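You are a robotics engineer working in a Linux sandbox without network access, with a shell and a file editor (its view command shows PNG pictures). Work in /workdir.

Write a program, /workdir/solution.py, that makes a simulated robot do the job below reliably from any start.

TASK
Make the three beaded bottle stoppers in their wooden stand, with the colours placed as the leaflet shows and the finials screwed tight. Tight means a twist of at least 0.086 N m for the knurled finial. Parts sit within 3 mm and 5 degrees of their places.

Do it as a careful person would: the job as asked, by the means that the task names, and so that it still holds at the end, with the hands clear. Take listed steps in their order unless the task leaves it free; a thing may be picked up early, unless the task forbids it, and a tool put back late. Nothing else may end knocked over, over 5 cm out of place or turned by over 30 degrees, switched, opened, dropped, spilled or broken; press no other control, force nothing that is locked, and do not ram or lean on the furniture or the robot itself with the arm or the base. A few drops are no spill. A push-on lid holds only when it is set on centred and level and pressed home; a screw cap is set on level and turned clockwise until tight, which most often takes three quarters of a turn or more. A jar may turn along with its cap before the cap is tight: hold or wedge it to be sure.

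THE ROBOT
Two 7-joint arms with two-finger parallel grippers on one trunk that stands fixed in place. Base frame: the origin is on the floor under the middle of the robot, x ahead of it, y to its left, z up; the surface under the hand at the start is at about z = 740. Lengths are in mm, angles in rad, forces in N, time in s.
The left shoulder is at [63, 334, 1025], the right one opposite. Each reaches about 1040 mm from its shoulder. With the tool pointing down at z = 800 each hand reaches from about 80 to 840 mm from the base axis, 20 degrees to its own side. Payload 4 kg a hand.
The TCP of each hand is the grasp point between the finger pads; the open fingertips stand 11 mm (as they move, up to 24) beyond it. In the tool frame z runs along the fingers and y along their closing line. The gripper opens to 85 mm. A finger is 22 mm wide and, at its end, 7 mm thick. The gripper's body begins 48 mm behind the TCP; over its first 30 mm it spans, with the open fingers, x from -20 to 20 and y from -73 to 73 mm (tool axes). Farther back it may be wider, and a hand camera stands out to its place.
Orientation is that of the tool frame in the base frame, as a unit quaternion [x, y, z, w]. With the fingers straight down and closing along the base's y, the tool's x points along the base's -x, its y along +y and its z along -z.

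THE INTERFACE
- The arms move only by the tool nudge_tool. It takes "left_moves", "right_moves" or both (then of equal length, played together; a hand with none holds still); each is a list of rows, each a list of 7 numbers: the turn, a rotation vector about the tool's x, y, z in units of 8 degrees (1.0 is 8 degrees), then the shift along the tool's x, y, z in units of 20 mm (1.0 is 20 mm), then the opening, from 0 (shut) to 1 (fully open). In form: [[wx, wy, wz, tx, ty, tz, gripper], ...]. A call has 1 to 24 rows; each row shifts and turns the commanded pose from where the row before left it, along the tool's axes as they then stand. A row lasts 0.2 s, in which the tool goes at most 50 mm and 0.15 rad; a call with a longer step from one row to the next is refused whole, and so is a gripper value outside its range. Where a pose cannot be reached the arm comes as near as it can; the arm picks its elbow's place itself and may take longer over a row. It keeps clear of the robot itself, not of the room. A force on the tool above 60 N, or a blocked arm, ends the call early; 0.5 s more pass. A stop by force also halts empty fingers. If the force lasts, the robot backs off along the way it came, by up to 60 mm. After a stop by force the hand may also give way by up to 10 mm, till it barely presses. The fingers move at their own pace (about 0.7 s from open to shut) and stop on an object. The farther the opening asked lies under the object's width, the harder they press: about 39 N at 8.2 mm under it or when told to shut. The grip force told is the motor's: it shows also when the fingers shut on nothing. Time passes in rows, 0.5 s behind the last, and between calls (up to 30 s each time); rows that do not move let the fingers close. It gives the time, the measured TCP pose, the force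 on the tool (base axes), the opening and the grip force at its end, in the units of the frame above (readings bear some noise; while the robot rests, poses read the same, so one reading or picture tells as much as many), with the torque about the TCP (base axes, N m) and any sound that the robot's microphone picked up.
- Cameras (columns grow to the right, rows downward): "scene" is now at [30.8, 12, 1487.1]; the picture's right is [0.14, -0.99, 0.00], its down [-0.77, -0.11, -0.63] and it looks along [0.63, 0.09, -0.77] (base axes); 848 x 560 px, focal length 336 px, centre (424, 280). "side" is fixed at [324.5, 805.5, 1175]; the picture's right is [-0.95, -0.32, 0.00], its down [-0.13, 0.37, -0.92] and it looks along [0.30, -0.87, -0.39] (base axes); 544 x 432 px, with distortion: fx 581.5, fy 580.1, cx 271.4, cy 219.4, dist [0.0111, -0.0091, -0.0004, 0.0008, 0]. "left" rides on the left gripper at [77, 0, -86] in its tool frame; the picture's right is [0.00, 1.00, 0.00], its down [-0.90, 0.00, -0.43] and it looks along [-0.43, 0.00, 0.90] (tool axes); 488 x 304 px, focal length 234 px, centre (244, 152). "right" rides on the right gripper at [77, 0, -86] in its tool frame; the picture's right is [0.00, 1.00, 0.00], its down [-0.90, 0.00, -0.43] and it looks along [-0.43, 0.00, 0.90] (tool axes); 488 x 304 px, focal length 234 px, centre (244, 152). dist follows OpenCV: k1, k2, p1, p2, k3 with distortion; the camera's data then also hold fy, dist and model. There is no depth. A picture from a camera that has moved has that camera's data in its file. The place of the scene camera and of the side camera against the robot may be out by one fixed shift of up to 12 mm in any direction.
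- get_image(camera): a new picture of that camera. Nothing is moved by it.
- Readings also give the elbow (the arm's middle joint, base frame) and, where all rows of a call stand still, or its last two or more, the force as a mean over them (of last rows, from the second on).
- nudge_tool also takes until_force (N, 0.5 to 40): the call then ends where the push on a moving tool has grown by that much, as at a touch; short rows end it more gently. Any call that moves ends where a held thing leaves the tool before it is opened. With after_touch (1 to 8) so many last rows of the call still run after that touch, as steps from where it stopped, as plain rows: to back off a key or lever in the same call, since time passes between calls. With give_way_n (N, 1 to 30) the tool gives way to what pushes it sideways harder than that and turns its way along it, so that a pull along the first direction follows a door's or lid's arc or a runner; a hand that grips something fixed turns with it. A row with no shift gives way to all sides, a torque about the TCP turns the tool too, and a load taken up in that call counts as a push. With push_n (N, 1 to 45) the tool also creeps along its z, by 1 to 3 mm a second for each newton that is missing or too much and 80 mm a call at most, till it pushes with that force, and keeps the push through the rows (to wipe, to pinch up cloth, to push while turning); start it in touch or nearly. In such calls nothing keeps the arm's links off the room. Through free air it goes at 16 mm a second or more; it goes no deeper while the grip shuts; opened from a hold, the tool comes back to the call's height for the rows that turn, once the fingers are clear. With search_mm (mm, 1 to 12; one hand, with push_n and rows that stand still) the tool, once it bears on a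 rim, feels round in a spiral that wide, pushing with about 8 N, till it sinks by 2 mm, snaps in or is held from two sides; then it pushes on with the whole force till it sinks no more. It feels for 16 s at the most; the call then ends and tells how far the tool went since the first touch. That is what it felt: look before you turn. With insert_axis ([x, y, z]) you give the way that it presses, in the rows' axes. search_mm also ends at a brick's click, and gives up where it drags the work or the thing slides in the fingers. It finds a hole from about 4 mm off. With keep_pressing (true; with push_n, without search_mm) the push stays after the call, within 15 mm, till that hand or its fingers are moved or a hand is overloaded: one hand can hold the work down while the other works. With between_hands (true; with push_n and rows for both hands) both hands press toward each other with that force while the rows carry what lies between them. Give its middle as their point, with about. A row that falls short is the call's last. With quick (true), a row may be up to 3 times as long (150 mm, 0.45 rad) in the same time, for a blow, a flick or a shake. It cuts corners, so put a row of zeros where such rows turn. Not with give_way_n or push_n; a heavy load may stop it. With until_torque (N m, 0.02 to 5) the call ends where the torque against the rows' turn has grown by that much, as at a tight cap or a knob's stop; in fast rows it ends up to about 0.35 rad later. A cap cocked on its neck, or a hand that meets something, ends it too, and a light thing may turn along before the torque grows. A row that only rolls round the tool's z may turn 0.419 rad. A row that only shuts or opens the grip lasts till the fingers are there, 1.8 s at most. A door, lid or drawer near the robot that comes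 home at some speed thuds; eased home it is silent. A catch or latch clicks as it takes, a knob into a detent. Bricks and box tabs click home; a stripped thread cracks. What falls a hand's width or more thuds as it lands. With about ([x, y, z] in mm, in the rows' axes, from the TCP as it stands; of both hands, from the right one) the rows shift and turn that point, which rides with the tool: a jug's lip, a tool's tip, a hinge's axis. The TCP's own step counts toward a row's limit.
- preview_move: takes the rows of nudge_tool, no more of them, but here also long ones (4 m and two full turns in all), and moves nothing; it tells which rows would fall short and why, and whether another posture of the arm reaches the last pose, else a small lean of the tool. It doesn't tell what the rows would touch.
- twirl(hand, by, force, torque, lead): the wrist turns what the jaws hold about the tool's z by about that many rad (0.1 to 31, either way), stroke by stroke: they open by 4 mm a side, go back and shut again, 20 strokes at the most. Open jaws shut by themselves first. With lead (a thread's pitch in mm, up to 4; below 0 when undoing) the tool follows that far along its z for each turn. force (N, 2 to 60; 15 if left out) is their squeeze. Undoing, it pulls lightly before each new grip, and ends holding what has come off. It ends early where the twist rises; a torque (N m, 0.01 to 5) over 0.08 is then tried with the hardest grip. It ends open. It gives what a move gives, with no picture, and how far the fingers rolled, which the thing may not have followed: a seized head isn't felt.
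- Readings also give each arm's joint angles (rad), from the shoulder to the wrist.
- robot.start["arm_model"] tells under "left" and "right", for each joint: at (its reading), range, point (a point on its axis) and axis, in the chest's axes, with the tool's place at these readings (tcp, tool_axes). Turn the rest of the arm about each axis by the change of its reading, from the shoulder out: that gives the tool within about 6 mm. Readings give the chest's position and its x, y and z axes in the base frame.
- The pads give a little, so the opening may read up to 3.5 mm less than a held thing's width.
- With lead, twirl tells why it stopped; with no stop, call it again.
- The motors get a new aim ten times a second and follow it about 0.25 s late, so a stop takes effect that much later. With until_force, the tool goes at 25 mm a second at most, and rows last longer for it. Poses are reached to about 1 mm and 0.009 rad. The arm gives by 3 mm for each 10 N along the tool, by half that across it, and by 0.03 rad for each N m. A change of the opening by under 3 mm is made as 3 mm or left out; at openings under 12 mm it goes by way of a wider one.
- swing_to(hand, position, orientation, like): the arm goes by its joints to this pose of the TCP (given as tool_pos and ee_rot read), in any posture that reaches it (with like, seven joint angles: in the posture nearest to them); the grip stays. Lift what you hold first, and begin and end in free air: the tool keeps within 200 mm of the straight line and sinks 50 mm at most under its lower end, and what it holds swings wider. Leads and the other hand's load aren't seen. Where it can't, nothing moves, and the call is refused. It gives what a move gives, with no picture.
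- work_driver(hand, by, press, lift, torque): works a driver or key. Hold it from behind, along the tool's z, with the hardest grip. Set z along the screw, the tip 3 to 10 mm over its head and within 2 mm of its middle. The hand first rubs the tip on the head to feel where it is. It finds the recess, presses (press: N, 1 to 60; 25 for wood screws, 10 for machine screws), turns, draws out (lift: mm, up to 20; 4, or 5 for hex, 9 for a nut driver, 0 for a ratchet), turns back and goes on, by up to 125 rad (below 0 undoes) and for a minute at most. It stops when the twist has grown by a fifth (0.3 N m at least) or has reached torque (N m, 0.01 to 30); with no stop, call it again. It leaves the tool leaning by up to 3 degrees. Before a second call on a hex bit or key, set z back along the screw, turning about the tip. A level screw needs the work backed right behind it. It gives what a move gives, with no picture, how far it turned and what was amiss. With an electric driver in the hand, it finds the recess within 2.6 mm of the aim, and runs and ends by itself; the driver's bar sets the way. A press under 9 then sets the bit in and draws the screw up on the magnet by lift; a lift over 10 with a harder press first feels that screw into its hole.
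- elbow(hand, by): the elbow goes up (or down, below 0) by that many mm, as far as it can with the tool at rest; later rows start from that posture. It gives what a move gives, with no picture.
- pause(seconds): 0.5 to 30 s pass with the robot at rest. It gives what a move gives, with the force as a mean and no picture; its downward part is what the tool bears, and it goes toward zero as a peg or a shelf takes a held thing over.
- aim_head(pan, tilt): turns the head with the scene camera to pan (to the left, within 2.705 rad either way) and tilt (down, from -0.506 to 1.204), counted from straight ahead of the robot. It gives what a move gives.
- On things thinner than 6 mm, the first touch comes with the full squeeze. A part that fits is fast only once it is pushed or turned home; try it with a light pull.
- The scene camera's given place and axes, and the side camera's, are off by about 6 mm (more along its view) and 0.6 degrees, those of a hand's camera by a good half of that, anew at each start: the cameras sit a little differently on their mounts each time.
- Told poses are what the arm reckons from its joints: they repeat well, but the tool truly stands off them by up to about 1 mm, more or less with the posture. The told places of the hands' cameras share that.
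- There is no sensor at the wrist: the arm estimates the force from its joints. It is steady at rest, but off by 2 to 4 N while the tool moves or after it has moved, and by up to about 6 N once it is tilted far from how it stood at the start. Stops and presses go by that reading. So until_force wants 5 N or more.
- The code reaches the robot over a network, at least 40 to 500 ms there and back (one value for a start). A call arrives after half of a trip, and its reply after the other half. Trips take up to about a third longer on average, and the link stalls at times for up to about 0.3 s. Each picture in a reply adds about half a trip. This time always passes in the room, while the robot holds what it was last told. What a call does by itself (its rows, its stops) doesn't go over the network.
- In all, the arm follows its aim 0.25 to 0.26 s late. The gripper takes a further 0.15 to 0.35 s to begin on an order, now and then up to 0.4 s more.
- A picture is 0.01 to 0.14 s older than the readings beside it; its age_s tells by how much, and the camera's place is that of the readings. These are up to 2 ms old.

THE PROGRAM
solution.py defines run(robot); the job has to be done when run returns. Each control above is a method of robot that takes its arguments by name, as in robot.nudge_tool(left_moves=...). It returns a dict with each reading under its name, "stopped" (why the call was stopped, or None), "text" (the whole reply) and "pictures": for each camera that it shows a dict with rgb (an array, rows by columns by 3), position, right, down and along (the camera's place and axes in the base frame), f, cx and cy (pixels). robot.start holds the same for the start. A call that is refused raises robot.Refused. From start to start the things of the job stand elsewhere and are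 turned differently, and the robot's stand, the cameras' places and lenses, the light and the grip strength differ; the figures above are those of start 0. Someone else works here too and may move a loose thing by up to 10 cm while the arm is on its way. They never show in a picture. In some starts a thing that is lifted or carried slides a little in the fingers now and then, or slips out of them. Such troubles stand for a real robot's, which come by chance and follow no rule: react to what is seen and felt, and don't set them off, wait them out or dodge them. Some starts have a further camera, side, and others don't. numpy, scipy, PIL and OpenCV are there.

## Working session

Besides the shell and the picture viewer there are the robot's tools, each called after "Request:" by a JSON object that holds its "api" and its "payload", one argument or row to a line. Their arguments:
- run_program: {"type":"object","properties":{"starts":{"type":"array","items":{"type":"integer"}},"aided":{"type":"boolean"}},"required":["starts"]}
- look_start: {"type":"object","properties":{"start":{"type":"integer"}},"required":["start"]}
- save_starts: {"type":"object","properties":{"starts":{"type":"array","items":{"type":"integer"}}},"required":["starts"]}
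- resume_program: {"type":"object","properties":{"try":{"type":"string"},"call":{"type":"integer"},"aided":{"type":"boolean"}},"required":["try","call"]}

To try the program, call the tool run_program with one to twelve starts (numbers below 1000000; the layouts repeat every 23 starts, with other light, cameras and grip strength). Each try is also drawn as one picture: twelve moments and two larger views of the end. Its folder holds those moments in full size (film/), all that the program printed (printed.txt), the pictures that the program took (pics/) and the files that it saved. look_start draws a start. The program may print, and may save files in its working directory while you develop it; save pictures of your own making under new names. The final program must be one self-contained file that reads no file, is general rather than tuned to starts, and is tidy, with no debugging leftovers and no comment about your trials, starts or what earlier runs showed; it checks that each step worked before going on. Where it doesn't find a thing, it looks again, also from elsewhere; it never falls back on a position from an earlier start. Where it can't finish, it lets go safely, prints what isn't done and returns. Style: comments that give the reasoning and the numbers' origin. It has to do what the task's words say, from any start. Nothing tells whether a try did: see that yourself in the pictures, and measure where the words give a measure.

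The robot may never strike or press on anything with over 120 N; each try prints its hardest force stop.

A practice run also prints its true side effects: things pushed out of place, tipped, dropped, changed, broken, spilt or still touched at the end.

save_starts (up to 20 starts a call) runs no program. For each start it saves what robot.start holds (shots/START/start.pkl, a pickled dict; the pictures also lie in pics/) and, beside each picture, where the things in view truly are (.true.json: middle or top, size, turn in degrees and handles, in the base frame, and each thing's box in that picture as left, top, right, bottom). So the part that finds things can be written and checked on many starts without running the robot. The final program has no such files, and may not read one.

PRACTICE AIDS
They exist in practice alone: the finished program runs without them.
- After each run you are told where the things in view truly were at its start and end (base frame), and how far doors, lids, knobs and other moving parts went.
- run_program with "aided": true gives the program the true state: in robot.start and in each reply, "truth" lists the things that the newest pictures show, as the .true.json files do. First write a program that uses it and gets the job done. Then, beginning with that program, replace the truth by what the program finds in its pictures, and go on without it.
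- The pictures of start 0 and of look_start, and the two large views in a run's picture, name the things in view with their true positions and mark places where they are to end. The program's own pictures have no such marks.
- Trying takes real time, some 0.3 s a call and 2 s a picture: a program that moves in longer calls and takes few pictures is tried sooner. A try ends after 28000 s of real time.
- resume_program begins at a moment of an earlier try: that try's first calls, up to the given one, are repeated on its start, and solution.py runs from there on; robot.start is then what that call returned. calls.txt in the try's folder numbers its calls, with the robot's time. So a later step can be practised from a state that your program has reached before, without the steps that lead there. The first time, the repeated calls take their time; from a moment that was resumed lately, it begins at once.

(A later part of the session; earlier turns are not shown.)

View /workdir/v/a.png

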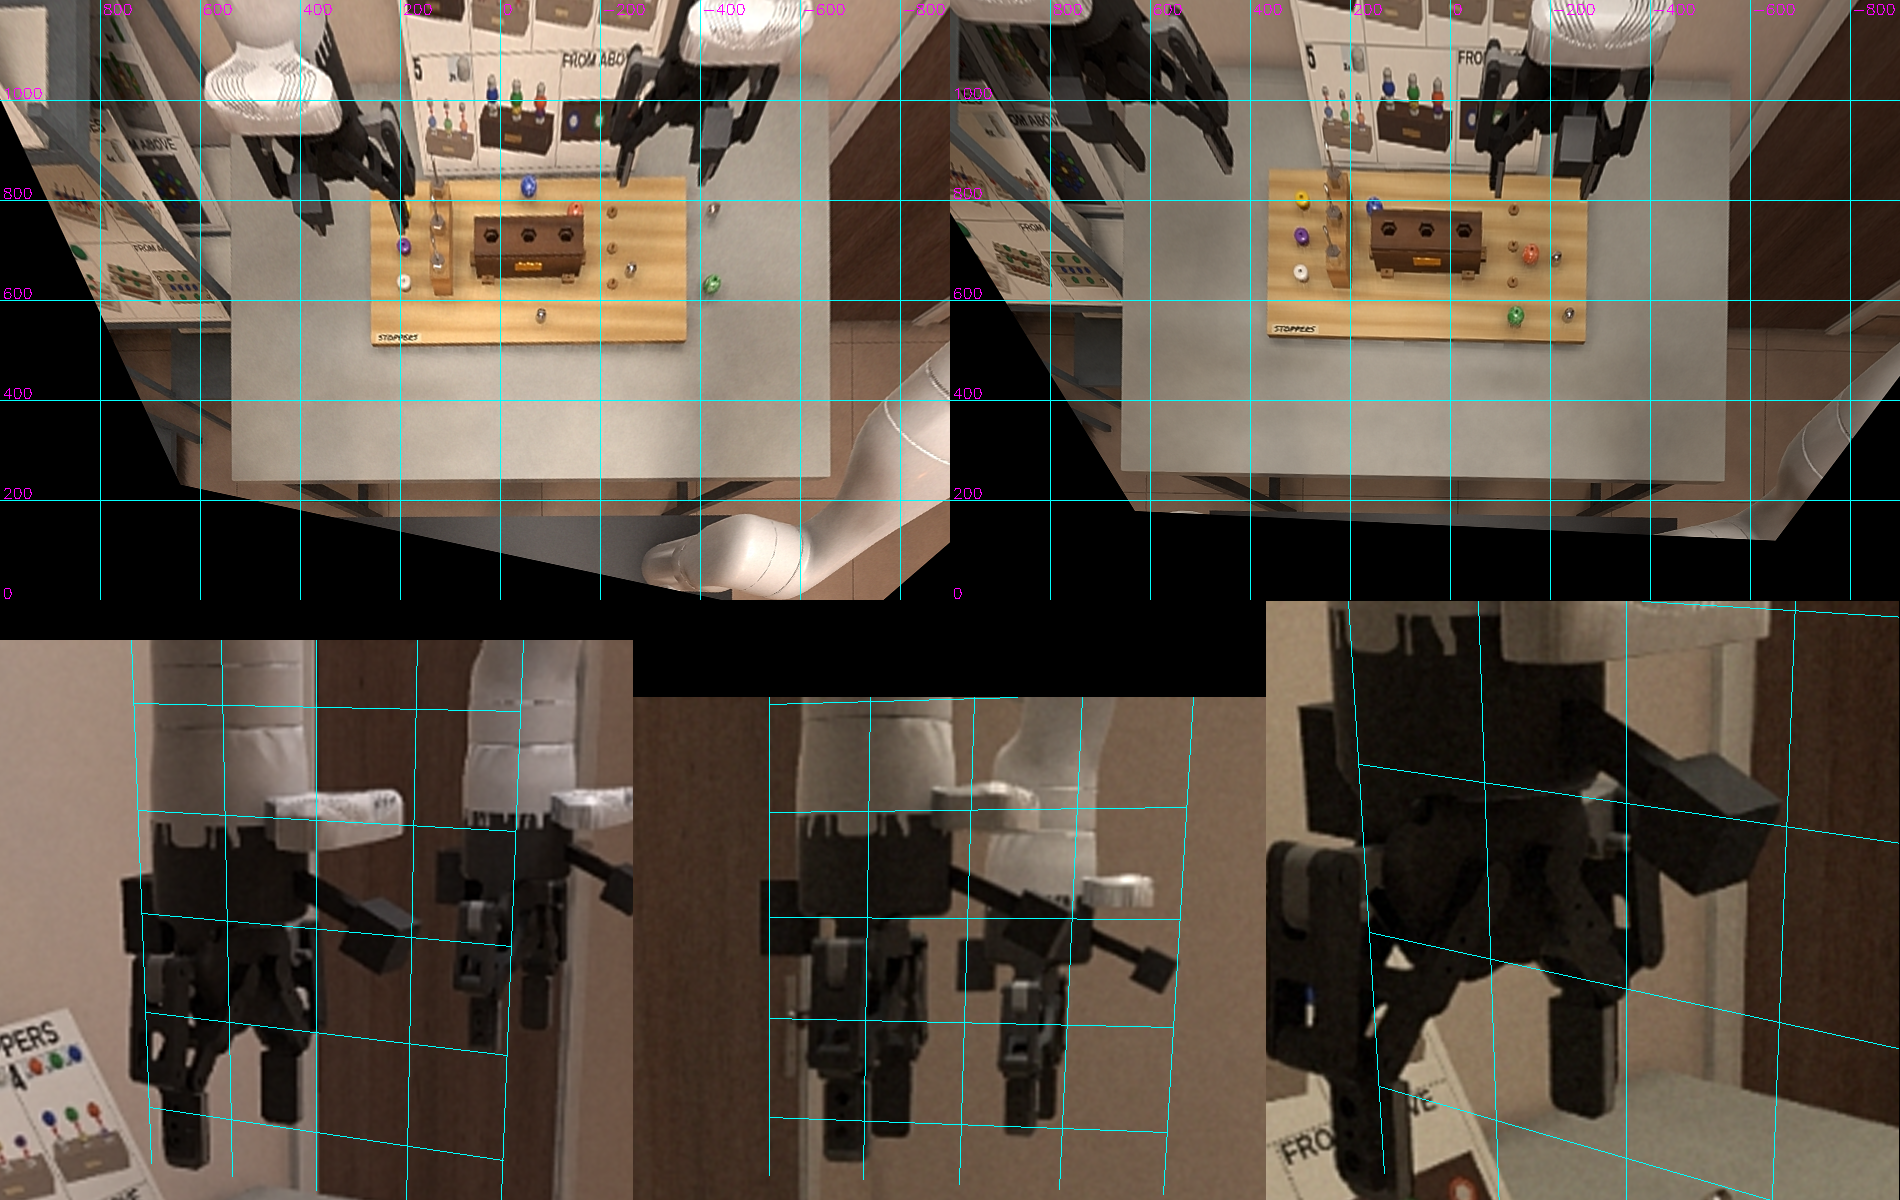

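```bash
mkdir -p /workdir/src; cd /workdir/src; cat > a_head.py <<'E'
"""Builds three beaded bottle stoppers in their stand, in the leaflet's order.

The hand cameras are first calibrated against the stand.  Every part is then
looked at closely just before it is gripped, stood upright or brought nearer
if it has to be, set in its place by touch, and checked there.
Lengths are in mm, angles in rad, forces in N.
"""
import itertools
from collections import namedtuple
from functools import lru_cache

import cv2
import numpy as np
from scipy.spatial.transform import Rotation

# ---------------------------------------------------------------- the kit
# Sizes as measured on the kit.  Fixtures are given in the stand's frame: origin
# in the middle of its top, x away from the robot, y to the left, z up.
STAND_HALF = (35.0, 100.0)
BOARD_HALF = (160.0, 310.0)
BOARD_Z, TABLE_Z = -54.0, -68.0
SOCKET_Y = (68.0, 0.0, -68.0)               # left to right, as on the leaflet
SOCKET_CORNER = 15.3                        # from a socket's middle to a corner
RACK_XY = [(x, 165.0) for x in (-50.0, 20.0, 90.0)]
PEG_XY = [(x, y) for y in (240.0, -165.0) for x in (-50.0, 20.0, 90.0)]
PEG_FOOT = 6.0                              # a disc on its peg rides this high
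ROD_TOP = 56.0                              # of a seated blank
# x from, x to, y from, y to, top: stand, rack and the four clips round the stand.
FIXTURES = [(-35, 35, -100, 100, 0), (-68, 108, 147, 183, -10),
            (-49, -35, 67, 93, -43), (-49, -35, -93, -67, -43),
            (-13, 13, 100, 114, -43), (-13, 13, -114, -100, -43)]
# The leaflet leans back from its foot behind the board up to the wall.
LEAFLET_FOOT, LEAFLET_SLOPE, LEAFLET_HALF, WALL_X = 178.0, 1.43, 212.0, 370.0
TABLE_FRONT, TABLE_HALF = -425.0, 600.0

# All parts are round about an axis.  outline: (radius, height) from the point
# that is gripped; width: what the jaws read on it; seat: that point's height
# over the stand's top when the part is home; depth: how far the fingertips may
# pass it without getting in the way there.
Kind = namedtuple("Kind", "name outline width seat depth")
BLANK = Kind("blank", ((4, -49), (9.5, -9), (13.9, -9), (13.9, 9), (2.7, 9), (2.7, 55)),
             24.0, 1.0, -0.5)
DISC = Kind("disc", ((8.0, -6), (11.3, -4.6), (13.0, -2.3), (13.5, 0), (13.0, 2.3),
                     (11.3, 4.6), (8.0, 6)), 26.8, 16.0, 5.0)
SWIRL = Kind("swirl", ((4.0, -13), (9.5, -11), (13.3, -8), (15.7, -4.2), (16.5, 0),
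                       (15.7, 4.2), (13.3, 8), (9.5, 11), (4.0, 13)), 32.8, 35.0, 9.0)
FINIAL = Kind("finial", ((10.4, -10), (10.4, 3), (9.3, 6), (6.8, 8.5), (3.0, 10)),
              20.8, 58.0, 7.5)

# ---------------------------------------------------------------- the robot
UP = np.array([0.0, 0.0, 1.0])
UPPER_ARM, FOREARM, HAND = 420.8, 314.5, 309.5      # link lengths, from arm_model
FULL_OPEN = 85.0


def unit(v):
    return v / np.linalg.norm(v)


def wrap(angle):
    return (angle + np.pi) % (2 * np.pi) - np.pi


def turn(rotvec):
    return Rotation.from_rotvec(rotvec).as_matrix()


def about_z(angle):
    c, s = np.cos(angle), np.sin(angle)
    return np.array([[c, -s, 0.0], [s, c, 0.0], [0.0, 0.0, 1.0]])


def heading(v):
    return np.arctan2(v[1], v[0])


def apart(a, b):
    """Distance between two points as seen from above."""
    return float(np.hypot(a[0] - b[0], a[1] - b[1]))


def tool_axes(yaw, pitch=0.0):
    """Fingers down with the camera's side towards yaw; pitch swings them that way."""
    c, s = np.cos(pitch), np.sin(pitch)
    return about_z(yaw) @ np.array([[c, 0.0, s], [0.0, -1.0, 0.0], [s, 0.0, -c]])


def swing(a, b):
    """Rotation vector of the shortest turn from direction a to direction b."""
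    axis = np.cross(a, b)
    size = np.linalg.norm(axis)
    return axis / size * np.arctan2(size, a @ b) if size > 1e-9 else np.zeros(3)


class Part:
    """A part of the kit and what is known of its pose."""

    def __init__(self, kind, pos, axis=UP, colour=None, spin=0.0):
        self.kind, self.colour = kind, colour
        self.pos, self.axis = np.array(pos, float), np.array(axis, float)
        self.spin = spin            # heading of a flat of an upright blank's hexagon
        self.socket = None          # set once it is home

    @property
    def name(self):
        return f"{self.colour} {self.kind.name}" if self.colour else self.kind.name

    @property
    def upright(self):
        return self.axis[2] > np.cos(np.radians(12))


def under(kind, axis):
    """How far a part with this axis reaches below its grip point."""
    across = np.sqrt(max(0.0, 1 - axis[2] ** 2))
    return max(r * across - h * axis[2] for r, h in kind.outline)


def rings(kind, pos, axis, count=24):
    """Points on a part's surface, one ring for each point of its outline."""
    u = unit(np.cross(axis, UP if abs(axis[2]) < 0.9 else (1.0, 0.0, 0.0)))
    angles = np.arange(count)[:, None] * 2 * np.pi / count
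    ring = np.cos(angles) * u + np.sin(angles) * np.cross(axis, u)
    r, h = np.array(kind.outline, float).T
    return pos + r[:, None, None] * ring + h[:, None, None] * axis


class Stand:
    """The stand's pose, which also places the board and all that is fixed to it."""

    def __init__(self, pos, yaw):
        self.pos, self.yaw = np.array(pos, float), float(yaw)

    def to_base(self, points):
        return np.asarray(points, float) @ about_z(self.yaw).T + self.pos

    def from_base(self, points):
        return (np.asarray(points, float) - self.pos) @ about_z(self.yaw)

    def socket(self, index, height=0.0):
        return self.to_base((0.0, SOCKET_Y[index], height))

    def floor(self, pos):
        """Height of the surface that a loose part at this place rests on."""
        x, y, _ = self.from_base(pos)
        tops = [top for x0, x1, y0, y1, top in FIXTURES[:2] if x0 < x < x1 and y0 < y < y1]
        tops += [BOARD_Z + PEG_FOOT for peg in PEG_XY if apart(peg, (x, y)) < 4]
        on_board = abs(x) < BOARD_HALF[0] and abs(y) < BOARD_HALF[1]
        return self.pos[2] + max(tops + [BOARD_Z if on_board else TABLE_Z])

E
cat > b_space.py <<'E'

# ---------------------------------------------------------------- free space
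def fingertip(opening):
    """How far the fingertips stand beyond the TCP: they swing on 57 mm links,
    from 11 mm when open to 24 mm when shut."""
    sine = opening / 2 / 57.15 - 0.094
    return 11.0 + 57.15 * (np.sqrt(1 - sine ** 2) - 0.763)


def finger_boxes(opening):
    """Pad, finger back and links on both sides: (x0, x1, y0, y1, z0, z1), tool frame."""
    y, tip = opening / 2, fingertip(opening)
    side = [(-11, 11, y, y + 7, tip - 38, tip), (-11, 11, y + 7, y + 15, tip - 50, tip - 10),
            (-20, 20, y + 1, y + 22, tip - 62, tip - 38), (-20, 20, y + 20, 73, -66, -44)]
    return side + [(x0, x1, -y1, -y0, z0, z1) for x0, x1, y0, y1, z0, z1 in side]


# Gripper body, wrist, cable box, hand camera and the module above it.
BODY_BOXES = [(-22, 22, -73, 73, -100, -48), (-42, 42, -42, 42, -340, -80),
              (-60, -38, -25, 25, -120, -80), (40, 100, -18, 18, -125, -76),
              (0, 95, -50, 50, -168, -135)]


def box_skin(box, step):
    """Points about `step` apart on the faces of a box."""
    ticks = [np.linspace(a, b, int(abs(b - a) / step) + 2) for a, b in zip(box[::2], box[1::2])]
    grid = np.stack(np.meshgrid(*ticks, indexing="ij"), -1)
    inner = np.zeros(grid.shape[:3], bool)
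    inner[1:-1, 1:-1, 1:-1] = True
    return grid[~inner]


@lru_cache(maxsize=None)
def hand_skin(opening):
    """The hand as two point sets: the fingers, which work close, and all the rest."""
    boxes = finger_boxes(opening)
    fingers = [box_skin(b, 5) for i, b in enumerate(boxes) if i % 4 < 2]
    rest = [box_skin(b, 12) for b in [b for i, b in enumerate(boxes) if i % 4 > 1] + BODY_BOXES]
    return np.vstack(fingers), np.vstack(rest)


class Terrain:
    """Everything on the table as a height map, one cell per mm in the stand's frame.

    Nothing overhangs, so a pose that is free can be reached straight from above.
    """
    CORNER, SIZE = np.array([-560, -700]), (1000, 1400)

    def __init__(self, stand, parts):
        self.stand, self.grown = stand, {}
        self.height = np.full(self.SIZE, TABLE_Z, np.float32)
        x, y = BOARD_HALF
        for x0, x1, y0, y1, top in [(-x, x, -y, y, BOARD_Z)] + FIXTURES:
            self.raise_to([(x0, y0), (x0, y1), (x1, y1), (x1, y0)], top)
        circle = rings(DISC, np.zeros(3), UP)[3, :, :2] / 13.5
        for peg in PEG_XY:
            self.raise_to(peg + 10 * circle, BOARD_Z + PEG_FOOT)
            self.raise_to(peg + 3 * circle, BOARD_Z + PEG_FOOT + 9)
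        xs = np.arange(self.SIZE[0])[:, None] + self.CORNER[0]
        ys = np.arange(self.SIZE[1])[None, :] + self.CORNER[1]
        leaflet = np.where(abs(ys) < LEAFLET_HALF, TABLE_Z + (xs - LEAFLET_FOOT) * LEAFLET_SLOPE, TABLE_Z)
        room = np.where((xs > WALL_X) | (ys > TABLE_HALF), 900, TABLE_Z)    # wall and shelf
        self.height = np.maximum(self.height, np.maximum(leaflet, room)).astype(np.float32)
        for part in parts:
            skin = stand.from_base(rings(part.kind, part.pos, part.axis))
            for band in zip(skin, skin[1:]):
                band = np.vstack(band)
                self.raise_to(band[:, :2], band[:, 2].max())

    def raise_to(self, points, top):
        cells = np.round(np.asarray(points) - self.CORNER).astype(np.int32).clip(0, np.array(self.SIZE) - 1)
        low, high = cells.min(0), cells.max(0) + 1
        inside = np.zeros(high - low, np.uint8)
        cv2.fillConvexPoly(inside, cv2.convexHull(np.ascontiguousarray((cells - low)[:, ::-1])), 1)
        patch = self.height[low[0]:high[0], low[1]:high[1]]
        patch[inside > 0] = np.maximum(patch[inside > 0], top)

    def depth(self, points, margin):
        """How far each point lies under the map once that is widened by the margin."""
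        if margin not in self.grown:
            disc = cv2.getStructuringElement(cv2.MORPH_ELLIPSE, (2 * margin + 1,) * 2)
            self.grown[margin] = cv2.dilate(self.height, disc)
        local = self.stand.from_base(points)
        cells = np.round(local[..., :2] - self.CORNER).astype(int).clip(0, np.array(self.SIZE) - 1)
        return self.grown[margin][cells[..., 0], cells[..., 1]] - local[..., 2]

    def lift(self, pos, rot, opening, margin):
        """How far the hand must rise from this pose to be free (below 0: it is).
        All but the fingers keeps 5 mm more, since its shape is known less well."""
        fingers, rest = hand_skin(round(opening))
        return max(self.depth(pos + fingers @ rot.T, margin).max(),
                   self.depth(pos + rest @ rot.T, margin + 5).max() + 5)

    def hides(self, eye, target):
        """Whether something stands on the line of sight."""
        line = target + np.linspace(0.02, 0.8, 40)[:, None] * (eye - target)
        return self.depth(line, 2).max() > 0

E
cat > c_arm.py <<'E'

# ---------------------------------------------------------------- the arms
class Trouble(Exception):
    """A step did not go as planned; the caller looks again and starts it anew."""


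class Arm:
    """One arm: its readings, its reach and its basic moves."""

    def __init__(self, robot, readings, name):
        self.robot, self.readings, self.name = robot, readings, name
        self.side = 1 if name == "left" else -1
        model = robot.start["arm_model"][name]
        self.shoulder = np.add(robot.start["chest position"], model["point"][1])
        self.asked = self.opening       # the opening that rows keep
        self.load = None                # points of the held part, tool frame
        self.mount = np.zeros(7)        # correction of the hand camera, see View
        self.parked = False

    @property
    def pos(self):
        return np.array(self.readings[self.name + "_tool_pos"], float)

    @property
    def rot(self):
        return Rotation.from_quat(self.readings[self.name + "_ee_rot"]).as_matrix()

    @property
    def opening(self):
        return float(self.readings[self.name + "_opening"])

    def call(self, tool, **arguments):
        reply = getattr(self.robot, tool)(**arguments)
        self.readings.update({k: v for k, v in reply.items() if k.startswith(("left_", "right_"))})
        return reply

    def wrist_roll(self, pos, rot, slack=0.0):
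        """The last joint's angle at this pose with the elbow up, or None if out of reach.
        The limits stay off the stretched arm, the straight wrist and the joints' ends."""
        wrist = pos - HAND * rot[:, 2] - self.shoulder
        span = np.linalg.norm(wrist)
        if not 330 - 300 * slack < span < 722 + 50 * slack:
            return None
        along = wrist / span
        normal = unit(np.array([-along[1], along[0], 0.0]))
        foot = (UPPER_ARM ** 2 - FOREARM ** 2 + span ** 2) / (2 * span)
        elbow = foot * along + np.sqrt(UPPER_ARM ** 2 - foot ** 2) * np.cross(along, normal)
        forearm = (wrist - elbow) / FOREARM
        hinge = unit(np.cross(forearm, rot[:, 2]))
        roll = np.arctan2(-hinge @ rot[:, 0], -hinge @ rot[:, 1])
        bend = np.arccos(forearm @ rot[:, 2])
        fits = 0.35 - slack < bend < 1.85 + slack and hinge @ normal > -0.2 - slack
        return roll if fits and abs(roll) < 2.65 + 2 * slack else None

    def lean_and_yaw(self, pos, rot):
        """An orientation as a lean from straight down after a turn about the vertical.
        The yaw is wound as the wrist is, so paths never cross its dead angle."""
        lean = swing(-UP, rot[:, 2])
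        yaw = heading((turn(-lean) @ rot)[:, 0])
        middle = heading(pos - HAND * rot[:, 2] - self.shoulder)
        middle += self.wrist_roll(pos, rot, 0.2) or 0.0
        return lean, middle + wrap(yaw - middle)

    def line(self, start, end, step):
        """Poses along a straight move, one per row (0.13 rad stays under a row's limit)."""
        (lean0, yaw0), (lean1, yaw1) = self.lean_and_yaw(*start), self.lean_and_yaw(*end)
        angle = np.hypot(np.linalg.norm(lean1 - lean0), yaw1 - yaw0)
        count = int(max(np.linalg.norm(end[0] - start[0]) / step, angle / 0.125)) + 1
        return [(start[0] + s * (end[0] - start[0]),
                 turn(lean0 + s * (lean1 - lean0)) @ tool_axes(yaw0 + s * (yaw1 - yaw0)))
                for s in np.linspace(0, 1, count + 1)]

    def play(self, rows, **options):
        """Runs rows of (turn, shift) in the tool's axes; tells whether they were cut short."""
        self.parked = False
        grip = min(1.0, self.asked / FULL_OPEN)
        rows = [[*map(float, w / np.radians(8)), *map(float, t / 20), grip] for w, t in rows]
        for i in range(0, len(rows), 24):
            reply = self.call("nudge_tool", **{self.name + "_moves": rows[i:i + 24]}, **options)
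            if self.load is not None and self.opening < 3:
                self.load = None
                raise Trouble("the part left the fingers")
            if reply["stopped"]:
                return True
        return False

    def move(self, pos, rot, step=40.0):
        poses = self.line((self.pos, self.rot), (pos, rot), step)
        rows = [(Rotation.from_matrix(r0.T @ r1).as_rotvec(), r0.T @ (p1 - p0))
                for (p0, r0), (p1, r1) in zip(poses, poses[1:])]
        if self.play(rows) or np.linalg.norm(self.pos - pos) > 8:
            raise Trouble(f"the {self.name} arm did not get where it was sent")

    def settle(self, pos, rot, within=0.6):
        """A move ends up to 1 mm off; a few corrections bring it closer."""
        for _ in range(5):
            self.move(pos, rot, 15.0)
            if apart(self.pos, pos) < within:
                return

    def rise(self, by, step=15.0):
        count = int(abs(by) / step) + 1
        self.play([(np.zeros(3), self.rot.T @ UP * by / count)] * count)

    def lower(self, to, force=7.0, step=3.0):
        """Goes straight down to a height; tells whether a touch ended the move."""
        way = self.pos[2] - to
        count = int(abs(way) / step) + 1
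        return self.play([(np.zeros(3), self.rot.T @ -UP * way / count)] * count, until_force=force)

    def feel_in(self):
        """From a touch on a rim, spirals until the part sinks in."""
        self.play([(np.zeros(3), np.zeros(3))] * 2, push_n=6, search_mm=4,
                  insert_axis=[float(v) for v in self.rot.T @ -UP])

    def grip(self, opening):
        self.asked, self.load = opening, None
        self.play([(np.zeros(3), np.zeros(3))])

    def travel(self, pos, rot, terrain):
        """Up, across and down, just high enough to clear everything by 12 mm."""
        opening = self.asked if self.load is None else self.opening
        start = self.pos, self.rot
        path = self.line(start, (pos, rot), 10.0)
        lifts = [terrain.lift(p, r, opening, 8) for p, r in path]
        if self.load is not None:
            lifts = [max(lift, terrain.depth(p + self.load @ r.T, 8).max())
                     for lift, (p, r) in zip(lifts, path)]
        step = 45.0 if self.load is None else 30.0
        if max(lifts) > -12:
            level = max(p[2] + lift + 12 for lift, (p, _) in zip(lifts, path))
            if start[0][2] < level - 1:
                self.rise(level - start[0][2])
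            if pos[2] < level - 1:
                self.move(np.array([pos[0], pos[1], level]), rot, step)
                step = 20.0
        self.move(pos, rot, step)

    def park_pose(self):
        """Beside the board, out of the other arm's way and of the head's view."""
        return np.array([330.0, 400.0 * self.side, 1060.0]), tool_axes(0.0)

    def unwind(self):
        """Swings by the joints to the park pose, elbow up and the wrist mid-range."""
        pos, rot = self.park_pose()
        self.call("swing_to", hand=self.name, position=pos.tolist(),
                  orientation=Rotation.from_matrix(rot).as_quat().tolist(),
                  like=[-0.24, -0.05, 0.0, 1.85, 0.0, 1.35, 0.0])
        self.parked = True

E
cat > e_plan.py <<'E'

# ---------------------------------------------------------------- planning
# One transfer by one arm.  hold is the part's grip point in the tool frame.
Move = namedtuple("Move", "arm grasp_pos grasp_rot hold width spread place_pos place_rot")
YAWS = np.radians(np.arange(0, 360, 15))
TIP_GAP = 2.0       # left under the fingertips, twice the arm's own error


def grasps(arm, part, terrain, pitches, by_ends=False):
    """The free grasps of a part as (cost, TCP, orientation, hold, width, spread), best first.

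    The jaws close across the part's axis, or along it if by_ends, and always
    level, so the hand may pitch about that line to gain reach.
    """
    kind = part.kind
    if abs(part.axis[2]) < np.cos(np.radians(12)):
        yaws = heading(part.axis) + np.pi * np.array([0, 1]) + by_ends * np.pi / 2
    elif kind is BLANK:
        yaws = part.spin + np.pi / 2 + np.arange(6) * np.pi / 3
    else:
        yaws = YAWS
    width = kind.outline[-1][1] - kind.outline[0][1] if by_ends else kind.width
    room = part.pos[2] - terrain.stand.floor(part.pos) - TIP_GAP
    found = []
    for yaw, pitch in itertools.product(yaws, np.radians(pitches)):
        # The fingertips' lower corner (11 mm off their middle) must stay off the floor:
        # grip less deep, and below 4 mm of depth nearer to that corner.
        rot, sine, cosine = tool_axes(yaw, pitch), abs(np.sin(pitch)), np.cos(pitch)
        limit = kind.depth if part.upright else 8.0
        depth = min(limit, max(4.0, (room - 11 * sine) / cosine))
        aside = max(0.0, 11 - (room - depth * cosine) / sine) if sine > 0.01 else 0.0
        hold = np.array([-np.sign(pitch) * aside, 0.0, fingertip(width) - depth])
        pos = part.pos - rot @ hold
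        rolls = [arm.wrist_roll(pos + rise * UP, rot) for rise in (0, 60)]
        if None in rolls or aside > 7:
            continue
        # A wide opening with room round it forgives most; in a tight spot take less.
        for cost, (spread, margin) in enumerate(((18, 8), (14, 4), (9, 2))):
            if max(terrain.lift(pos, rot, width + s, margin) for s in (0, spread)) < 0:
                found.append((cost + 3 * abs(pitch) + 0.25 * abs(rolls[0]), pos, rot, hold, width, spread))
                break
    return sorted(found, key=lambda g: g[0])


def righting(part, rot, goal):
    """The turn about the closing line that brings the part's axis nearest to goal."""
    line = rot[:, 1]
    axis = part.axis - line * (part.axis @ line)
    return turn(swing(unit(axis), goal))


def placings(arm, grasp, rot, point, spins, terrain, drop):
    """Free release poses as (cost, TCP, orientation) that set the held part at point,
    or at most `drop` over it where the fingers would meet something first."""
    _, _, _, hold, width, _ = grasp
    found = []
    for spin in spins:
        place_rot = about_z(spin) @ rot
        pos = point - place_rot @ hold
        rolls = [arm.wrist_roll(pos + rise * UP, place_rot) for rise in (0, 75)]
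        if None in rolls:
            continue
        lift = max(terrain.lift(pos, place_rot, width + s, 3) for s in (0, 12)) + 1
        if lift < drop:
            cost = 0.3 * abs(rolls[0]) + 0.1 * abs(wrap(spin)) + 0.1 * max(lift, 0)
            found.append((cost, pos + max(lift, 0) * UP, place_rot))
    return sorted(found, key=lambda p: p[0])


def plan_fitting(arms, part, socket, terrain):
    """The best single move from where the part is to its seat, or None."""
    stand, kind = terrain.stand, part.kind
    if kind is BLANK and not part.upright:
        pitches = (-35, -45, 35, 45)        # it cannot be stood up, so it is turned on the way
    elif not part.upright:
        return None
    else:
        pitches = (0,) if kind is FINIAL else (0, 10, 18, 26, -10, -18)     # twirl needs a plumb hand
    best = None
    for arm in arms:
        for grasp in grasps(arm, part, terrain, pitches):
            if best and grasp[0] > best[0]:
                break
            rot = righting(part, grasp[2], UP) @ grasp[2]
            if rot[2, 2] > -0.5:
                continue
            spins = YAWS
            if kind is BLANK:               # the gripped flats go along the socket's
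                spins = stand.yaw - heading(rot[:, 1]) + np.arange(6) * np.pi / 3
            drop = 18 if kind is BLANK else 8
            for cost, pos, place_rot in placings(arm, grasp, rot, stand.socket(socket, kind.seat),
                                                 spins, terrain, drop)[:1]:
                if not best or grasp[0] + cost < best[0]:
                    best = grasp[0] + cost, Move(arm, *grasp[1:], pos, place_rot)
    return best and best[1]


def free_spots(arms, terrain):
    """Level, open places on the table before the board that both arms reach with ease."""
    stand, spots = terrain.stand, []
    around = rings(DISC, np.zeros(3), UP).reshape(-1, 3) * (3.5, 3.5, 0)
    for x, y in itertools.product((-235, -275), range(-240, 241, 40)):
        spot = stand.to_base((x, y, TABLE_Z))
        spans = [apart(spot, arm.shoulder) for arm in arms]
        if max(spans) < 670 and terrain.depth(spot + around, 13).max() < 1:
            spots.append((max(spans) - x, spot))
    return [spot for _, spot in sorted(spots, key=lambda s: s[0])]


def plan_staging(arms, part, terrain):
    """A move to a free spot that brings the part a step nearer to being fitted, or None.

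    The hand can pitch through little more than a right angle over the table, so an
    upside-down finial is first laid on its side.  What cannot be turned where it
    lies is first brought near as it is.
    """
    tries = []                              # (pitches, by its ends, where its axis is to point)
    if part.axis[2] < -0.5:
        tries.append(((-35, 45, -42, 55), False, "level"))
    elif not part.upright and part.kind is not BLANK:
        tries.append(((-35, 45, -42, -28, 55, 35), False, "up"))
    tries.append(((0, 10, 18, 26, 34, -10, -18), False, "as it is"))
    if abs(part.axis[2]) < 0.5 and part.kind is not BLANK:
        tries.append(((0, 10, 18, 26, 34, -10, -18), True, "as it is"))
    spots = free_spots(arms, terrain)[:6]
    for pitches, by_ends, aim in tries:
        options = [(g[0] + 0.5 * pitches.index(round(np.degrees(np.arcsin(g[2][2, 0])))), arm, g)
                   for arm in arms for g in grasps(arm, part, terrain, pitches, by_ends)]
        for _, arm, grasp in sorted(options, key=lambda o: o[0])[:12]:
            change = np.eye(3)
            if aim == "up":
                change = righting(part, grasp[2], UP)
            elif aim == "level":
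                change = righting(part, grasp[2], -unit(grasp[2][:, 2] * (1, 1, 0)))
            axis = change @ part.axis
            if (change @ grasp[2])[2, 2] > -0.4:
                continue
            for spot in spots:
                point = spot + under(part.kind, axis) * UP
                for _, pos, rot in placings(arm, grasp, change @ grasp[2], point, YAWS, terrain, 9):
                    # What stays on its side must lie so that it can be stood up from there.
                    after = rot @ grasp[2].T @ part.axis
                    if abs(after[2]) > 0.5 or any(
                            abs(wrap(heading(after) - heading(point - a.shoulder))) < 1.9 for a in arms):
                        return Move(arm, *grasp[1:], pos, rot)
    return None


def viewpoints(arm, target, terrain, distance):
    """Free poses as (cost, TCP, orientation, line of sight) with the target on the
    hand's axis; the hand leans outwards where it has to for reach."""
    outward = heading(target - arm.shoulder)
    found = []
    for lean, yaw in itertools.product(np.radians((0, 14, 28, 40)), outward + np.radians(range(-140, 141, 20))):
        rot = tool_axes(outward, lean) @ tool_axes(outward).T @ tool_axes(yaw)
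        pos = target - distance * rot[:, 2]
        rise = max(0.0, terrain.lift(pos, rot, FULL_OPEN, 8) + 12)
        pos = pos - rise * rot[:, 2] / np.cos(lean)
        eye = pos + rot @ (77, 0, -86)
        if (rise < 150 and arm.wrist_roll(pos, rot) is not None and not terrain.hides(eye, target)
                and terrain.lift(pos, rot, FULL_OPEN, 8) < -8):
            found.append((rise / 60 + lean + 0.1 * abs(yaw - outward), pos, rot, unit(eye - target)))
    return found


def next_view(options, taken):
    """The viewpoint that is close and differs most from the lines of sight so far."""
    def merit(option):
        return 3 * min([np.linalg.norm(option[3] - sight) for sight in taken] + [0.8]) - option[0]
    return max(options, key=merit)

E
cat > t_job.py <<'E'
import pickle, time
KINDS={'blank':BLANK,'disc':DISC,'swirl':SWIRL,'finial':FINIAL}
class Job:
    def __init__(s,robot):
        s.robot=robot; rd=dict(robot.start)
        s.arms=[Arm(robot,rd,'left'),Arm(robot,rd,'right')]
        s.log=[]; s.truth=list(robot.start['truth'])
    def pic(s,arm,tag,cam=None):
        r=s.robot.get_image(camera=cam or arm.name); p=r['pictures'][cam or arm.name]
        s.truth=r['truth']
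        s.log.append(dict(tag=tag,arm=arm.name,pic=dict(p),pos=arm.pos,rot=arm.rot,opening=arm.opening,truth=r['truth']))
    def terrain(s,skip=None): return Terrain(s.stand,[p for p in s.parts if p is not skip])
    def use(s,arm):
        for o in s.arms:
            if o is not arm and not o.parked:
                o.travel(*o.park_pose(),s.terrain()); o.parked=True
    def look(s,arm,target,n,dist,tag,skip=None):
        s.use(arm); arm.asked=85.
        ter=s.terrain(); opts=viewpoints(arm,target+14*UP,ter,dist); taken=[]
        for i in range(n):
            o=next_view(opts,taken); taken.append(o[3])
            arm.travel(o[1],o[2],ter); s.pic(arm,tag)
    def run(s):
        t0=time.time()
        for a in s.arms:
            a.unwind(); print(a.pos,s.arms[0].readings[a.name+'_joint angles'])
        a=s.arms[0]; a.call('aim_head',pan=0,tilt=0.9); s.pic(a,'scene','scene')
        T={(t['name'],tuple(t['centre'])):t for t in s.truth+s.robot.start['truth']}.values()
        st=[t for t in T if t['name']=='stopper stand'][0]
        print([t for t in T if 'leaflet' in t['name']],st['centre'])
        s.stand=Stand(np.add(st['centre'],(0,0,27)),0.)
        s.parts=[]
        for t in T:
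            for k in KINDS:
                if k in t['name']:
                    s.parts.append(Part(KINDS[k],np.add(t['centre'],(0,0,-3*(k=='blank'))),colour=t['name'].split()[0] if 'bead' in t['name'] else None))
        for a in s.arms:
            s.look(a,s.stand.pos,5,110,'calib')
            s.use(a)
            for x,y in ([(-60,40),(90,40),(90,220),(-60,220)] if a.side>0 else [(-60,-110),(90,-110),(120,-310),(-60,-310)]):
                rot=tool_axes(0.,0.445); eye=s.stand.to_base((x,y,250)); pos=eye-rot@(77,0,-86)
                if a.wrist_roll(pos,rot) is None: print('survey out of reach',x,y); continue
                a.travel(pos,rot,s.terrain()); s.pic(a,'survey')
            s.pic(a,'scene2','scene') if 0 else None
            if a.side>0:
                rot=tool_axes(0.,1.1); eye=s.stand.to_base((40,0,230)); pos=eye-rot@(77,0,-86)
                print('leaflet',a.wrist_roll(pos,rot))
                if a.wrist_roll(pos,rot) is not None: a.travel(pos,rot,s.terrain()); s.pic(a,'leaflet')
            for p in s.parts:
                if (p.pos[1]>20)==(a.side>0):
                    s.look(a,p.pos,4 if p.kind is FINIAL else 2,45 if p.kind is not BLANK else 80,'look '+p.name+str(p.pos))
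        print('real',time.time()-t0)
def run(robot):
    j=Job(robot)
    try: j.run()
    finally: pickle.dump(j.log,open('log.pkl','wb'))
E
cd ..; cat src/a_head.py src/b_space.py src/c_arm.py src/e_plan.py src/t_job.py > solution.py; python3 -c "
from solution import *
print([round(fingertip(w),1) for w in (0,20,33,50,85)])"
```

```text
[np.float64(24.3), np.float64(24.4), np.float64(23.5), np.float64(21.1), np.float64(10.8)]
```

Request:
{"api": "run_program", "payload": {
  "starts": [4],
  "aided": true
}}

```text
start 4: the program crashed; ended at 61 s after 25 calls; force stops 0; side effects: none; picture: runs/011_start4/film.png
truly, at the start (base frame, mm): stopper blank middle [753.0, 205.0, 810.0], turned -90.0 degrees; white disc bead middle [613.0, 280.0, 766.0], turned -90.0 degrees; blue swirl bead middle [738.0, 142.0, 767.0], turned 69.0 degrees; stopper blank middle [683.0, 205.0, 810.0], turned -90.0 degrees; yellow disc bead middle [753.0, 280.0, 766.0], turned -90.0 degrees; green swirl bead middle [540.0, -130.0, 767.0], turned 81.0 degrees; stopper blank middle [613.0, 205.0, 810.0], turned -90.0 degrees; purple disc bead middle [683.0, 280.0, 766.0], turned -90.0 degrees; orange swirl bead middle [658.0, -157.0, 767.0], turned 101.0 degrees; knurled finial middle [867.0, -241.0, 751.0], turned -74.0 degrees; knurled finial middle [655.0, -207.0, 764.0], turned 29.0 degrees; knurled finial middle [547.0, -233.0, 764.0], turned 138.0 degrees; stopper stand middle [663.0, 40.0, 781.0], turned -90.0 degrees; stopper board middle [663.0, 40.0, 769.0], turned -90.0 degrees
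truly, at the end (base frame, mm): stopper blank middle [753.0, 205.0, 810.0], turned -90.0 degrees; white disc bead middle [613.0, 280.0, 766.0], turned -90.0 degrees; blue swirl bead middle [738.0, 142.0, 767.0], turned 69.0 degrees; stopper blank middle [683.0, 205.0, 810.0], turned -90.0 degrees; yellow disc bead middle [753.0, 280.0, 766.0], turned -90.0 degrees; green swirl bead middle [540.0, -130.0, 767.0], turned 81.0 degrees; stopper blank middle [613.0, 205.0, 810.0], turned -90.0 degrees; purple disc bead middle [683.0, 280.0, 766.0], turned -90.0 degrees; orange swirl bead middle [658.0, -157.0, 767.0], turned 101.0 degrees; knurled finial middle [867.0, -241.0, 751.0], turned -74.0 degrees; knurled finial middle [655.0, -207.0, 764.0], turned 29.0 degrees; knurled finial middle [547.0, -233.0, 764.0], turned 138.0 degrees; stopper stand middle [663.0, 40.0, 781.0], turned -90.0 degrees; stopper board middle [663.0, 40.0, 769.0], turned -90.0 degrees; stopper leaflet middle [936.0, 40.0, 873.0], turned -90.0 degrees
[ 330.2  400.  1059.9] [-0.037, -0.066, 0.204, 1.878, 0.016, 1.333, 0.236]
[ 330.5 -399.7 1060.3] [-0.12, -0.066, 0.129, 1.878, 0.007, 1.33, 0.246]
[] [663.0, 40.0, 781.0]
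leaflet None
Traceback (most recent call last):
  File "solution.py", line 624, in run
    try: j.run()
         ~~~~~^^
  File "solution.py", line 620, in run
    s.look(a,p.pos,4 if p.kind is FINIAL else 2,45 if p.kind is not BLANK else 80,'look '+p.name+str(p.pos))
    ~~~~~~^^^^^^^^^^^^^^^^^^^^^^^^^^^^^^^^^^^^^^^^^^^^^^^^^^^^^^^^^^^^^^^^^^^^^^^^^^^^^^^^^^^^^^^^^^^^^^^^^^
  File "solution.py", line 590, in look
    o=next_view(opts,taken); taken.append(o[3])
  File "solution.py", line 568, in next_view
    return max(options, key=merit)
ValueError: max() iterable argument is empty
```

```bash
cd /workdir; python3 - <<'E'
s=open('src/b_space.py').read()
s=s.replace('''        """Whether something stands on the line of sight."""
        line = target + np.linspace(0.02, 0.8, 40)[:, None] * (eye - target)
        return self.depth(line, 2).max() > 0''','''        """Whether something other than the target (20 mm round it) blocks the view."""
        line = target + np.linspace(0.0, 0.8, 40)[:, None] * (eye - target)
        beyond = np.linalg.norm((line - target)[:, :2], axis=1) > 20
        return bool((self.depth(line, 2)[beyond] > 0).any())''')
open('src/b_space.py','w').write(s)
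s=open('src/t_job.py').read()
s=s.replace("target+14*UP","target")
a=s.index("            if a.side>0:\n                rot=tool_axes(0.,1.1)"); b=s.index("            for p in s.parts:")
s=s[:a]+'''            opts=viewpoints(a,s.stand.to_base((224,0,0)),s.terrain(),130)
            if opts:
                o=max(opts,key=lambda o:3*o[3]@(-.82,0,.57)-o[0]); print('leaflet',o[0],o[3]); a.travel(o[1],o[2],s.terrain()); s.pic(a,'leaflet')
'''+s[b:]
open('src/t_job.py','w').write(s)
E
cat src/a_head.py src/b_space.py src/c_arm.py src/e_plan.py src/t_job.py > solution.py
```

```text
(no output)
```

Request:
{"api": "run_program", "payload": {
  "starts": [4,8,10],
  "aided": true
}}

```text
start 4: the program crashed; ended at 69 s after 27 calls; force stops 0; side effects: none; picture: runs/012_start4/film.png
truly, at the start (base frame, mm): stopper blank middle [753.0, 205.0, 810.0], turned -90.0 degrees; white disc bead middle [613.0, 280.0, 766.0], turned -90.0 degrees; blue swirl bead middle [738.0, 142.0, 767.0], turned 69.0 degrees; stopper blank middle [683.0, 205.0, 810.0], turned -90.0 degrees; yellow disc bead middle [753.0, 280.0, 766.0], turned -90.0 degrees; green swirl bead middle [540.0, -130.0, 767.0], turned 81.0 degrees; stopper blank middle [613.0, 205.0, 810.0], turned -90.0 degrees; purple disc bead middle [683.0, 280.0, 766.0], turned -90.0 degrees; orange swirl bead middle [658.0, -157.0, 767.0], turned 101.0 degrees; knurled finial middle [867.0, -241.0, 751.0], turned -74.0 degrees; knurled finial middle [655.0, -207.0, 764.0], turned 29.0 degrees; knurled finial middle [547.0, -233.0, 764.0], turned 138.0 degrees; stopper stand middle [663.0, 40.0, 781.0], turned -90.0 degrees; stopper board middle [663.0, 40.0, 769.0], turned -90.0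 degrees
truly, at the end (base frame, mm): stopper blank middle [753.0, 205.0, 810.0], turned -90.0 degrees; white disc bead middle [613.0, 280.0, 766.0], turned -90.0 degrees; blue swirl bead middle [738.0, 142.0, 767.0], turned 69.0 degrees; stopper blank middle [683.0, 205.0, 810.0], turned -90.0 degrees; yellow disc bead middle [753.0, 280.0, 766.0], turned -90.0 degrees; green swirl bead middle [540.0, -130.0, 767.0], turned 81.0 degrees; stopper blank middle [613.0, 205.0, 810.0], turned -90.0 degrees; purple disc bead middle [683.0, 280.0, 766.0], turned -90.0 degrees; orange swirl bead middle [658.0, -157.0, 767.0], turned 101.0 degrees; knurled finial middle [867.0, -241.0, 751.0], turned -74.0 degrees; knurled finial middle [655.0, -207.0, 764.0], turned 29.0 degrees; knurled finial middle [547.0, -233.0, 764.0], turned 138.0 degrees; stopper leaflet middle [936.0, 40.0, 873.0], turned -90.0 degrees; stopper stand middle [663.0, 40.0, 781.0], turned -90.0 degrees; stopper board middle [663.0, 40.0, 769.0], turned -90.0 degrees
[ 330.2  400.  1059.9] [-0.037, -0.066, 0.204, 1.878, 0.016, 1.333, 0.236]
[ 330.5 -399.7 1060.3] [-0.12, -0.066, 0.129, 1.878, 0.007, 1.33, 0.246]
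[] [663.0, 40.0, 781.0]
leaflet 0.7330382858376184 [-0.70294074  0.02151785  0.71092285]
Traceback (most recent call last):
  File "solution.py", line 624, in run
    try: j.run()
         ~~~~~^^
  File "solution.py", line 617, in run
    o=max(opts,key=lambda o:3*o[3]@(-.82,0,.57)-o[0]); print('leaflet',o[0],o[3]); a.travel(o[1],o[2],s.terrain()); s.pic(a,'leaflet')
                                                                                   ~~~~~~~~^^^^^^^^^^^^^^^^^^^^^^^
  File "solution.py", line 386, in travel
    self.move(pos, rot, step)
    ~~~~~~~~~^^^^^^^^^^^^^^^^
  File "solution.py", line 341, in move
    raise Trouble(f"the {self.name} arm did not get where it was sent")
<run_path>.Trouble: the left arm did not get where it was sent

start 8: the program crashed; ended at 80 s after 27 calls; force stops 0; side effects: none; picture: runs/012_start8/film.png
truly, at the start (base frame, mm): stopper blank middle [753.0, 255.0, 810.0], turned -90.0 degrees; white disc bead middle [613.0, 330.0, 766.0], turned -90.0 degrees; blue swirl bead middle [703.0, -55.0, 767.0], turned 77.0 degrees; stopper blank middle [683.0, 255.0, 810.0], turned -90.0 degrees; yellow disc bead middle [753.0, 330.0, 766.0], turned -90.0 degrees; green swirl bead middle [567.0, -236.0, 753.0], turned 169.0 degrees; stopper blank middle [613.0, 255.0, 810.0], turned -90.0 degrees; purple disc bead middle [683.0, 330.0, 766.0], turned -90.0 degrees; orange swirl bead middle [744.0, -113.0, 767.0], turned -23.0 degrees; knurled finial middle [656.0, -266.0, 750.0], turned 0.0 degrees; knurled finial middle [772.0, -232.0, 750.0], turned 43.0 degrees; knurled finial middle [519.0, -19.0, 764.0], turned -178.0 degrees; stopper stand middle [663.0, 90.0, 781.0], turned -90.0 degrees
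truly, at the end (base frame, mm): stopper blank middle [753.0, 255.0, 810.0], turned -90.0 degrees; white disc bead middle [613.0, 330.0, 766.0], turned -90.0 degrees; blue swirl bead middle [703.0, -55.0, 767.0], turned 77.0 degrees; stopper blank middle [683.0, 255.0, 810.0], turned -90.0 degrees; yellow disc bead middle [753.0, 330.0, 766.0], turned -90.0 degrees; green swirl bead middle [567.0, -236.0, 753.0], turned 169.0 degrees; stopper blank middle [613.0, 255.0, 810.0], turned -90.0 degrees; purple disc bead middle [683.0, 330.0, 766.0], turned -90.0 degrees; orange swirl bead middle [744.0, -113.0, 767.0], turned -23.0 degrees; knurled finial middle [656.0, -266.0, 750.0], turned 0.0 degrees; knurled finial middle [772.0, -232.0, 750.0], turned 43.0 degrees; knurled finial middle [519.0, -19.0, 764.0], turned -178.0 degrees; stopper leaflet middle [936.0, 90.0, 873.0], turned -90.0 degrees; stopper stand middle [663.0, 90.0, 781.0], turned -90.0 degrees; stopper board middle [663.0, 90.0, 769.0], turned -90.0 degrees
[ 330.   399.6 1060.5] [-0.065, -0.072, 0.175, 1.881, 0.017, 1.328, 0.237]
[ 330.  -399.6 1059.7] [-0.038, -0.066, 0.202, 1.88, 0.016, 1.332, 0.241]
[] [663.0, 90.0, 781.0]
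leaflet 0.7330382858376184 [-0.70302098 -0.01871346  0.71092285]
Traceback (most recent call last):
  File "solution.py", line 624, in run
    try: j.run()
         ~~~~~^^
  File "solution.py", line 617, in run
    o=max(opts,key=lambda o:3*o[3]@(-.82,0,.57)-o[0]); print('leaflet',o[0],o[3]); a.travel(o[1],o[2],s.terrain()); s.pic(a,'leaflet')
                                                                                   ~~~~~~~~^^^^^^^^^^^^^^^^^^^^^^^
  File "solution.py", line 386, in travel
    self.move(pos, rot, step)
    ~~~~~~~~~^^^^^^^^^^^^^^^^
  File "solution.py", line 341, in move
    raise Trouble(f"the {self.name} arm did not get where it was sent")
<run_path>.Trouble: the left arm did not get where it was sent

start 10: the program crashed; ended at 73 s after 27 calls; force stops 0; side effects: none; picture: runs/012_start10/film.png
truly, at the start (base frame, mm): stopper blank middle [753.0, 155.0, 810.0], turned -90.0 degrees; white disc bead middle [613.0, 230.0, 766.0], turned -90.0 degrees; blue swirl bead middle [738.0, -109.0, 767.0], turned -13.0 degrees; stopper blank middle [683.0, 155.0, 810.0], turned -90.0 degrees; yellow disc bead middle [753.0, 230.0, 766.0], turned -90.0 degrees; green swirl bead middle [567.0, -17.0, 767.0], turned -86.0 degrees; stopper blank middle [613.0, 155.0, 810.0], turned -90.0 degrees; purple disc bead middle [683.0, 230.0, 766.0], turned -90.0 degrees; orange swirl bead middle [775.0, 105.0, 767.0], turned 84.0 degrees; knurled finial middle [783.0, -240.0, 764.0], turned -37.0 degrees; knurled finial middle [756.0, -358.0, 750.0], turned -145.0 degrees; knurled finial middle [561.0, -206.0, 764.0], turned 112.0 degrees; stopper stand middle [663.0, -10.0, 781.0], turned -90.0 degrees; stopper board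 middle [663.0, -10.0, 769.0], turned -90.0 degrees
truly, at the end (base frame, mm): stopper blank middle [753.0, 155.0, 810.0], turned -90.0 degrees; white disc bead middle [613.0, 230.0, 766.0], turned -90.0 degrees; blue swirl bead middle [738.0, -109.0, 767.0], turned -13.0 degrees; stopper blank middle [683.0, 155.0, 810.0], turned -90.0 degrees; yellow disc bead middle [753.0, 230.0, 766.0], turned -90.0 degrees; green swirl bead middle [567.0, -17.0, 767.0], turned -86.0 degrees; stopper blank middle [613.0, 155.0, 810.0], turned -90.0 degrees; purple disc bead middle [683.0, 230.0, 766.0], turned -90.0 degrees; orange swirl bead middle [775.0, 105.0, 767.0], turned 84.0 degrees; knurled finial middle [783.0, -240.0, 764.0], turned -37.0 degrees; knurled finial middle [756.0, -358.0, 750.0], turned -145.0 degrees; knurled finial middle [561.0, -206.0, 764.0], turned 112.0 degrees; stopper leaflet middle [936.0, -10.0, 873.0], turned -90.0 degrees; stopper stand middle [663.0, -10.0, 781.0], turned -90.0 degrees; stopper board middle [663.0, -10.0, 769.0], turned -90.0 degrees
[ 329.8  400.3 1059.5] [-0.024, -0.072, 0.216, 1.883, 0.016, 1.326, 0.241]
[ 329.4 -399.9 1060. ] [-0.03, -0.07, 0.211, 1.88, 0.016, 1.332, 0.241]
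[] [663.0, -10.0, 781.0]
leaflet 0.7330382858376184 [-0.70084067  0.05840424  0.71092285]
Traceback (most recent call last):
  File "solution.py", line 624, in run
    try: j.run()
         ~~~~~^^
  File "solution.py", line 617, in run
    o=max(opts,key=lambda o:3*o[3]@(-.82,0,.57)-o[0]); print('leaflet',o[0],o[3]); a.travel(o[1],o[2],s.terrain()); s.pic(a,'leaflet')
                                                                                   ~~~~~~~~^^^^^^^^^^^^^^^^^^^^^^^
  File "solution.py", line 386, in travel
    self.move(pos, rot, step)
    ~~~~~~~~~^^^^^^^^^^^^^^^^
  File "solution.py", line 341, in move
    raise Trouble(f"the {self.name} arm did not get where it was sent")
<run_path>.Trouble: the left arm did not get where it was sent
```

```bash
ls /workdir/runs/*/log.pkl
```

```text
/workdir/runs/011_start4/log.pkl
/workdir/runs/012_start10/log.pkl
/workdir/runs/012_start4/log.pkl
/workdir/runs/012_start8/log.pkl
```

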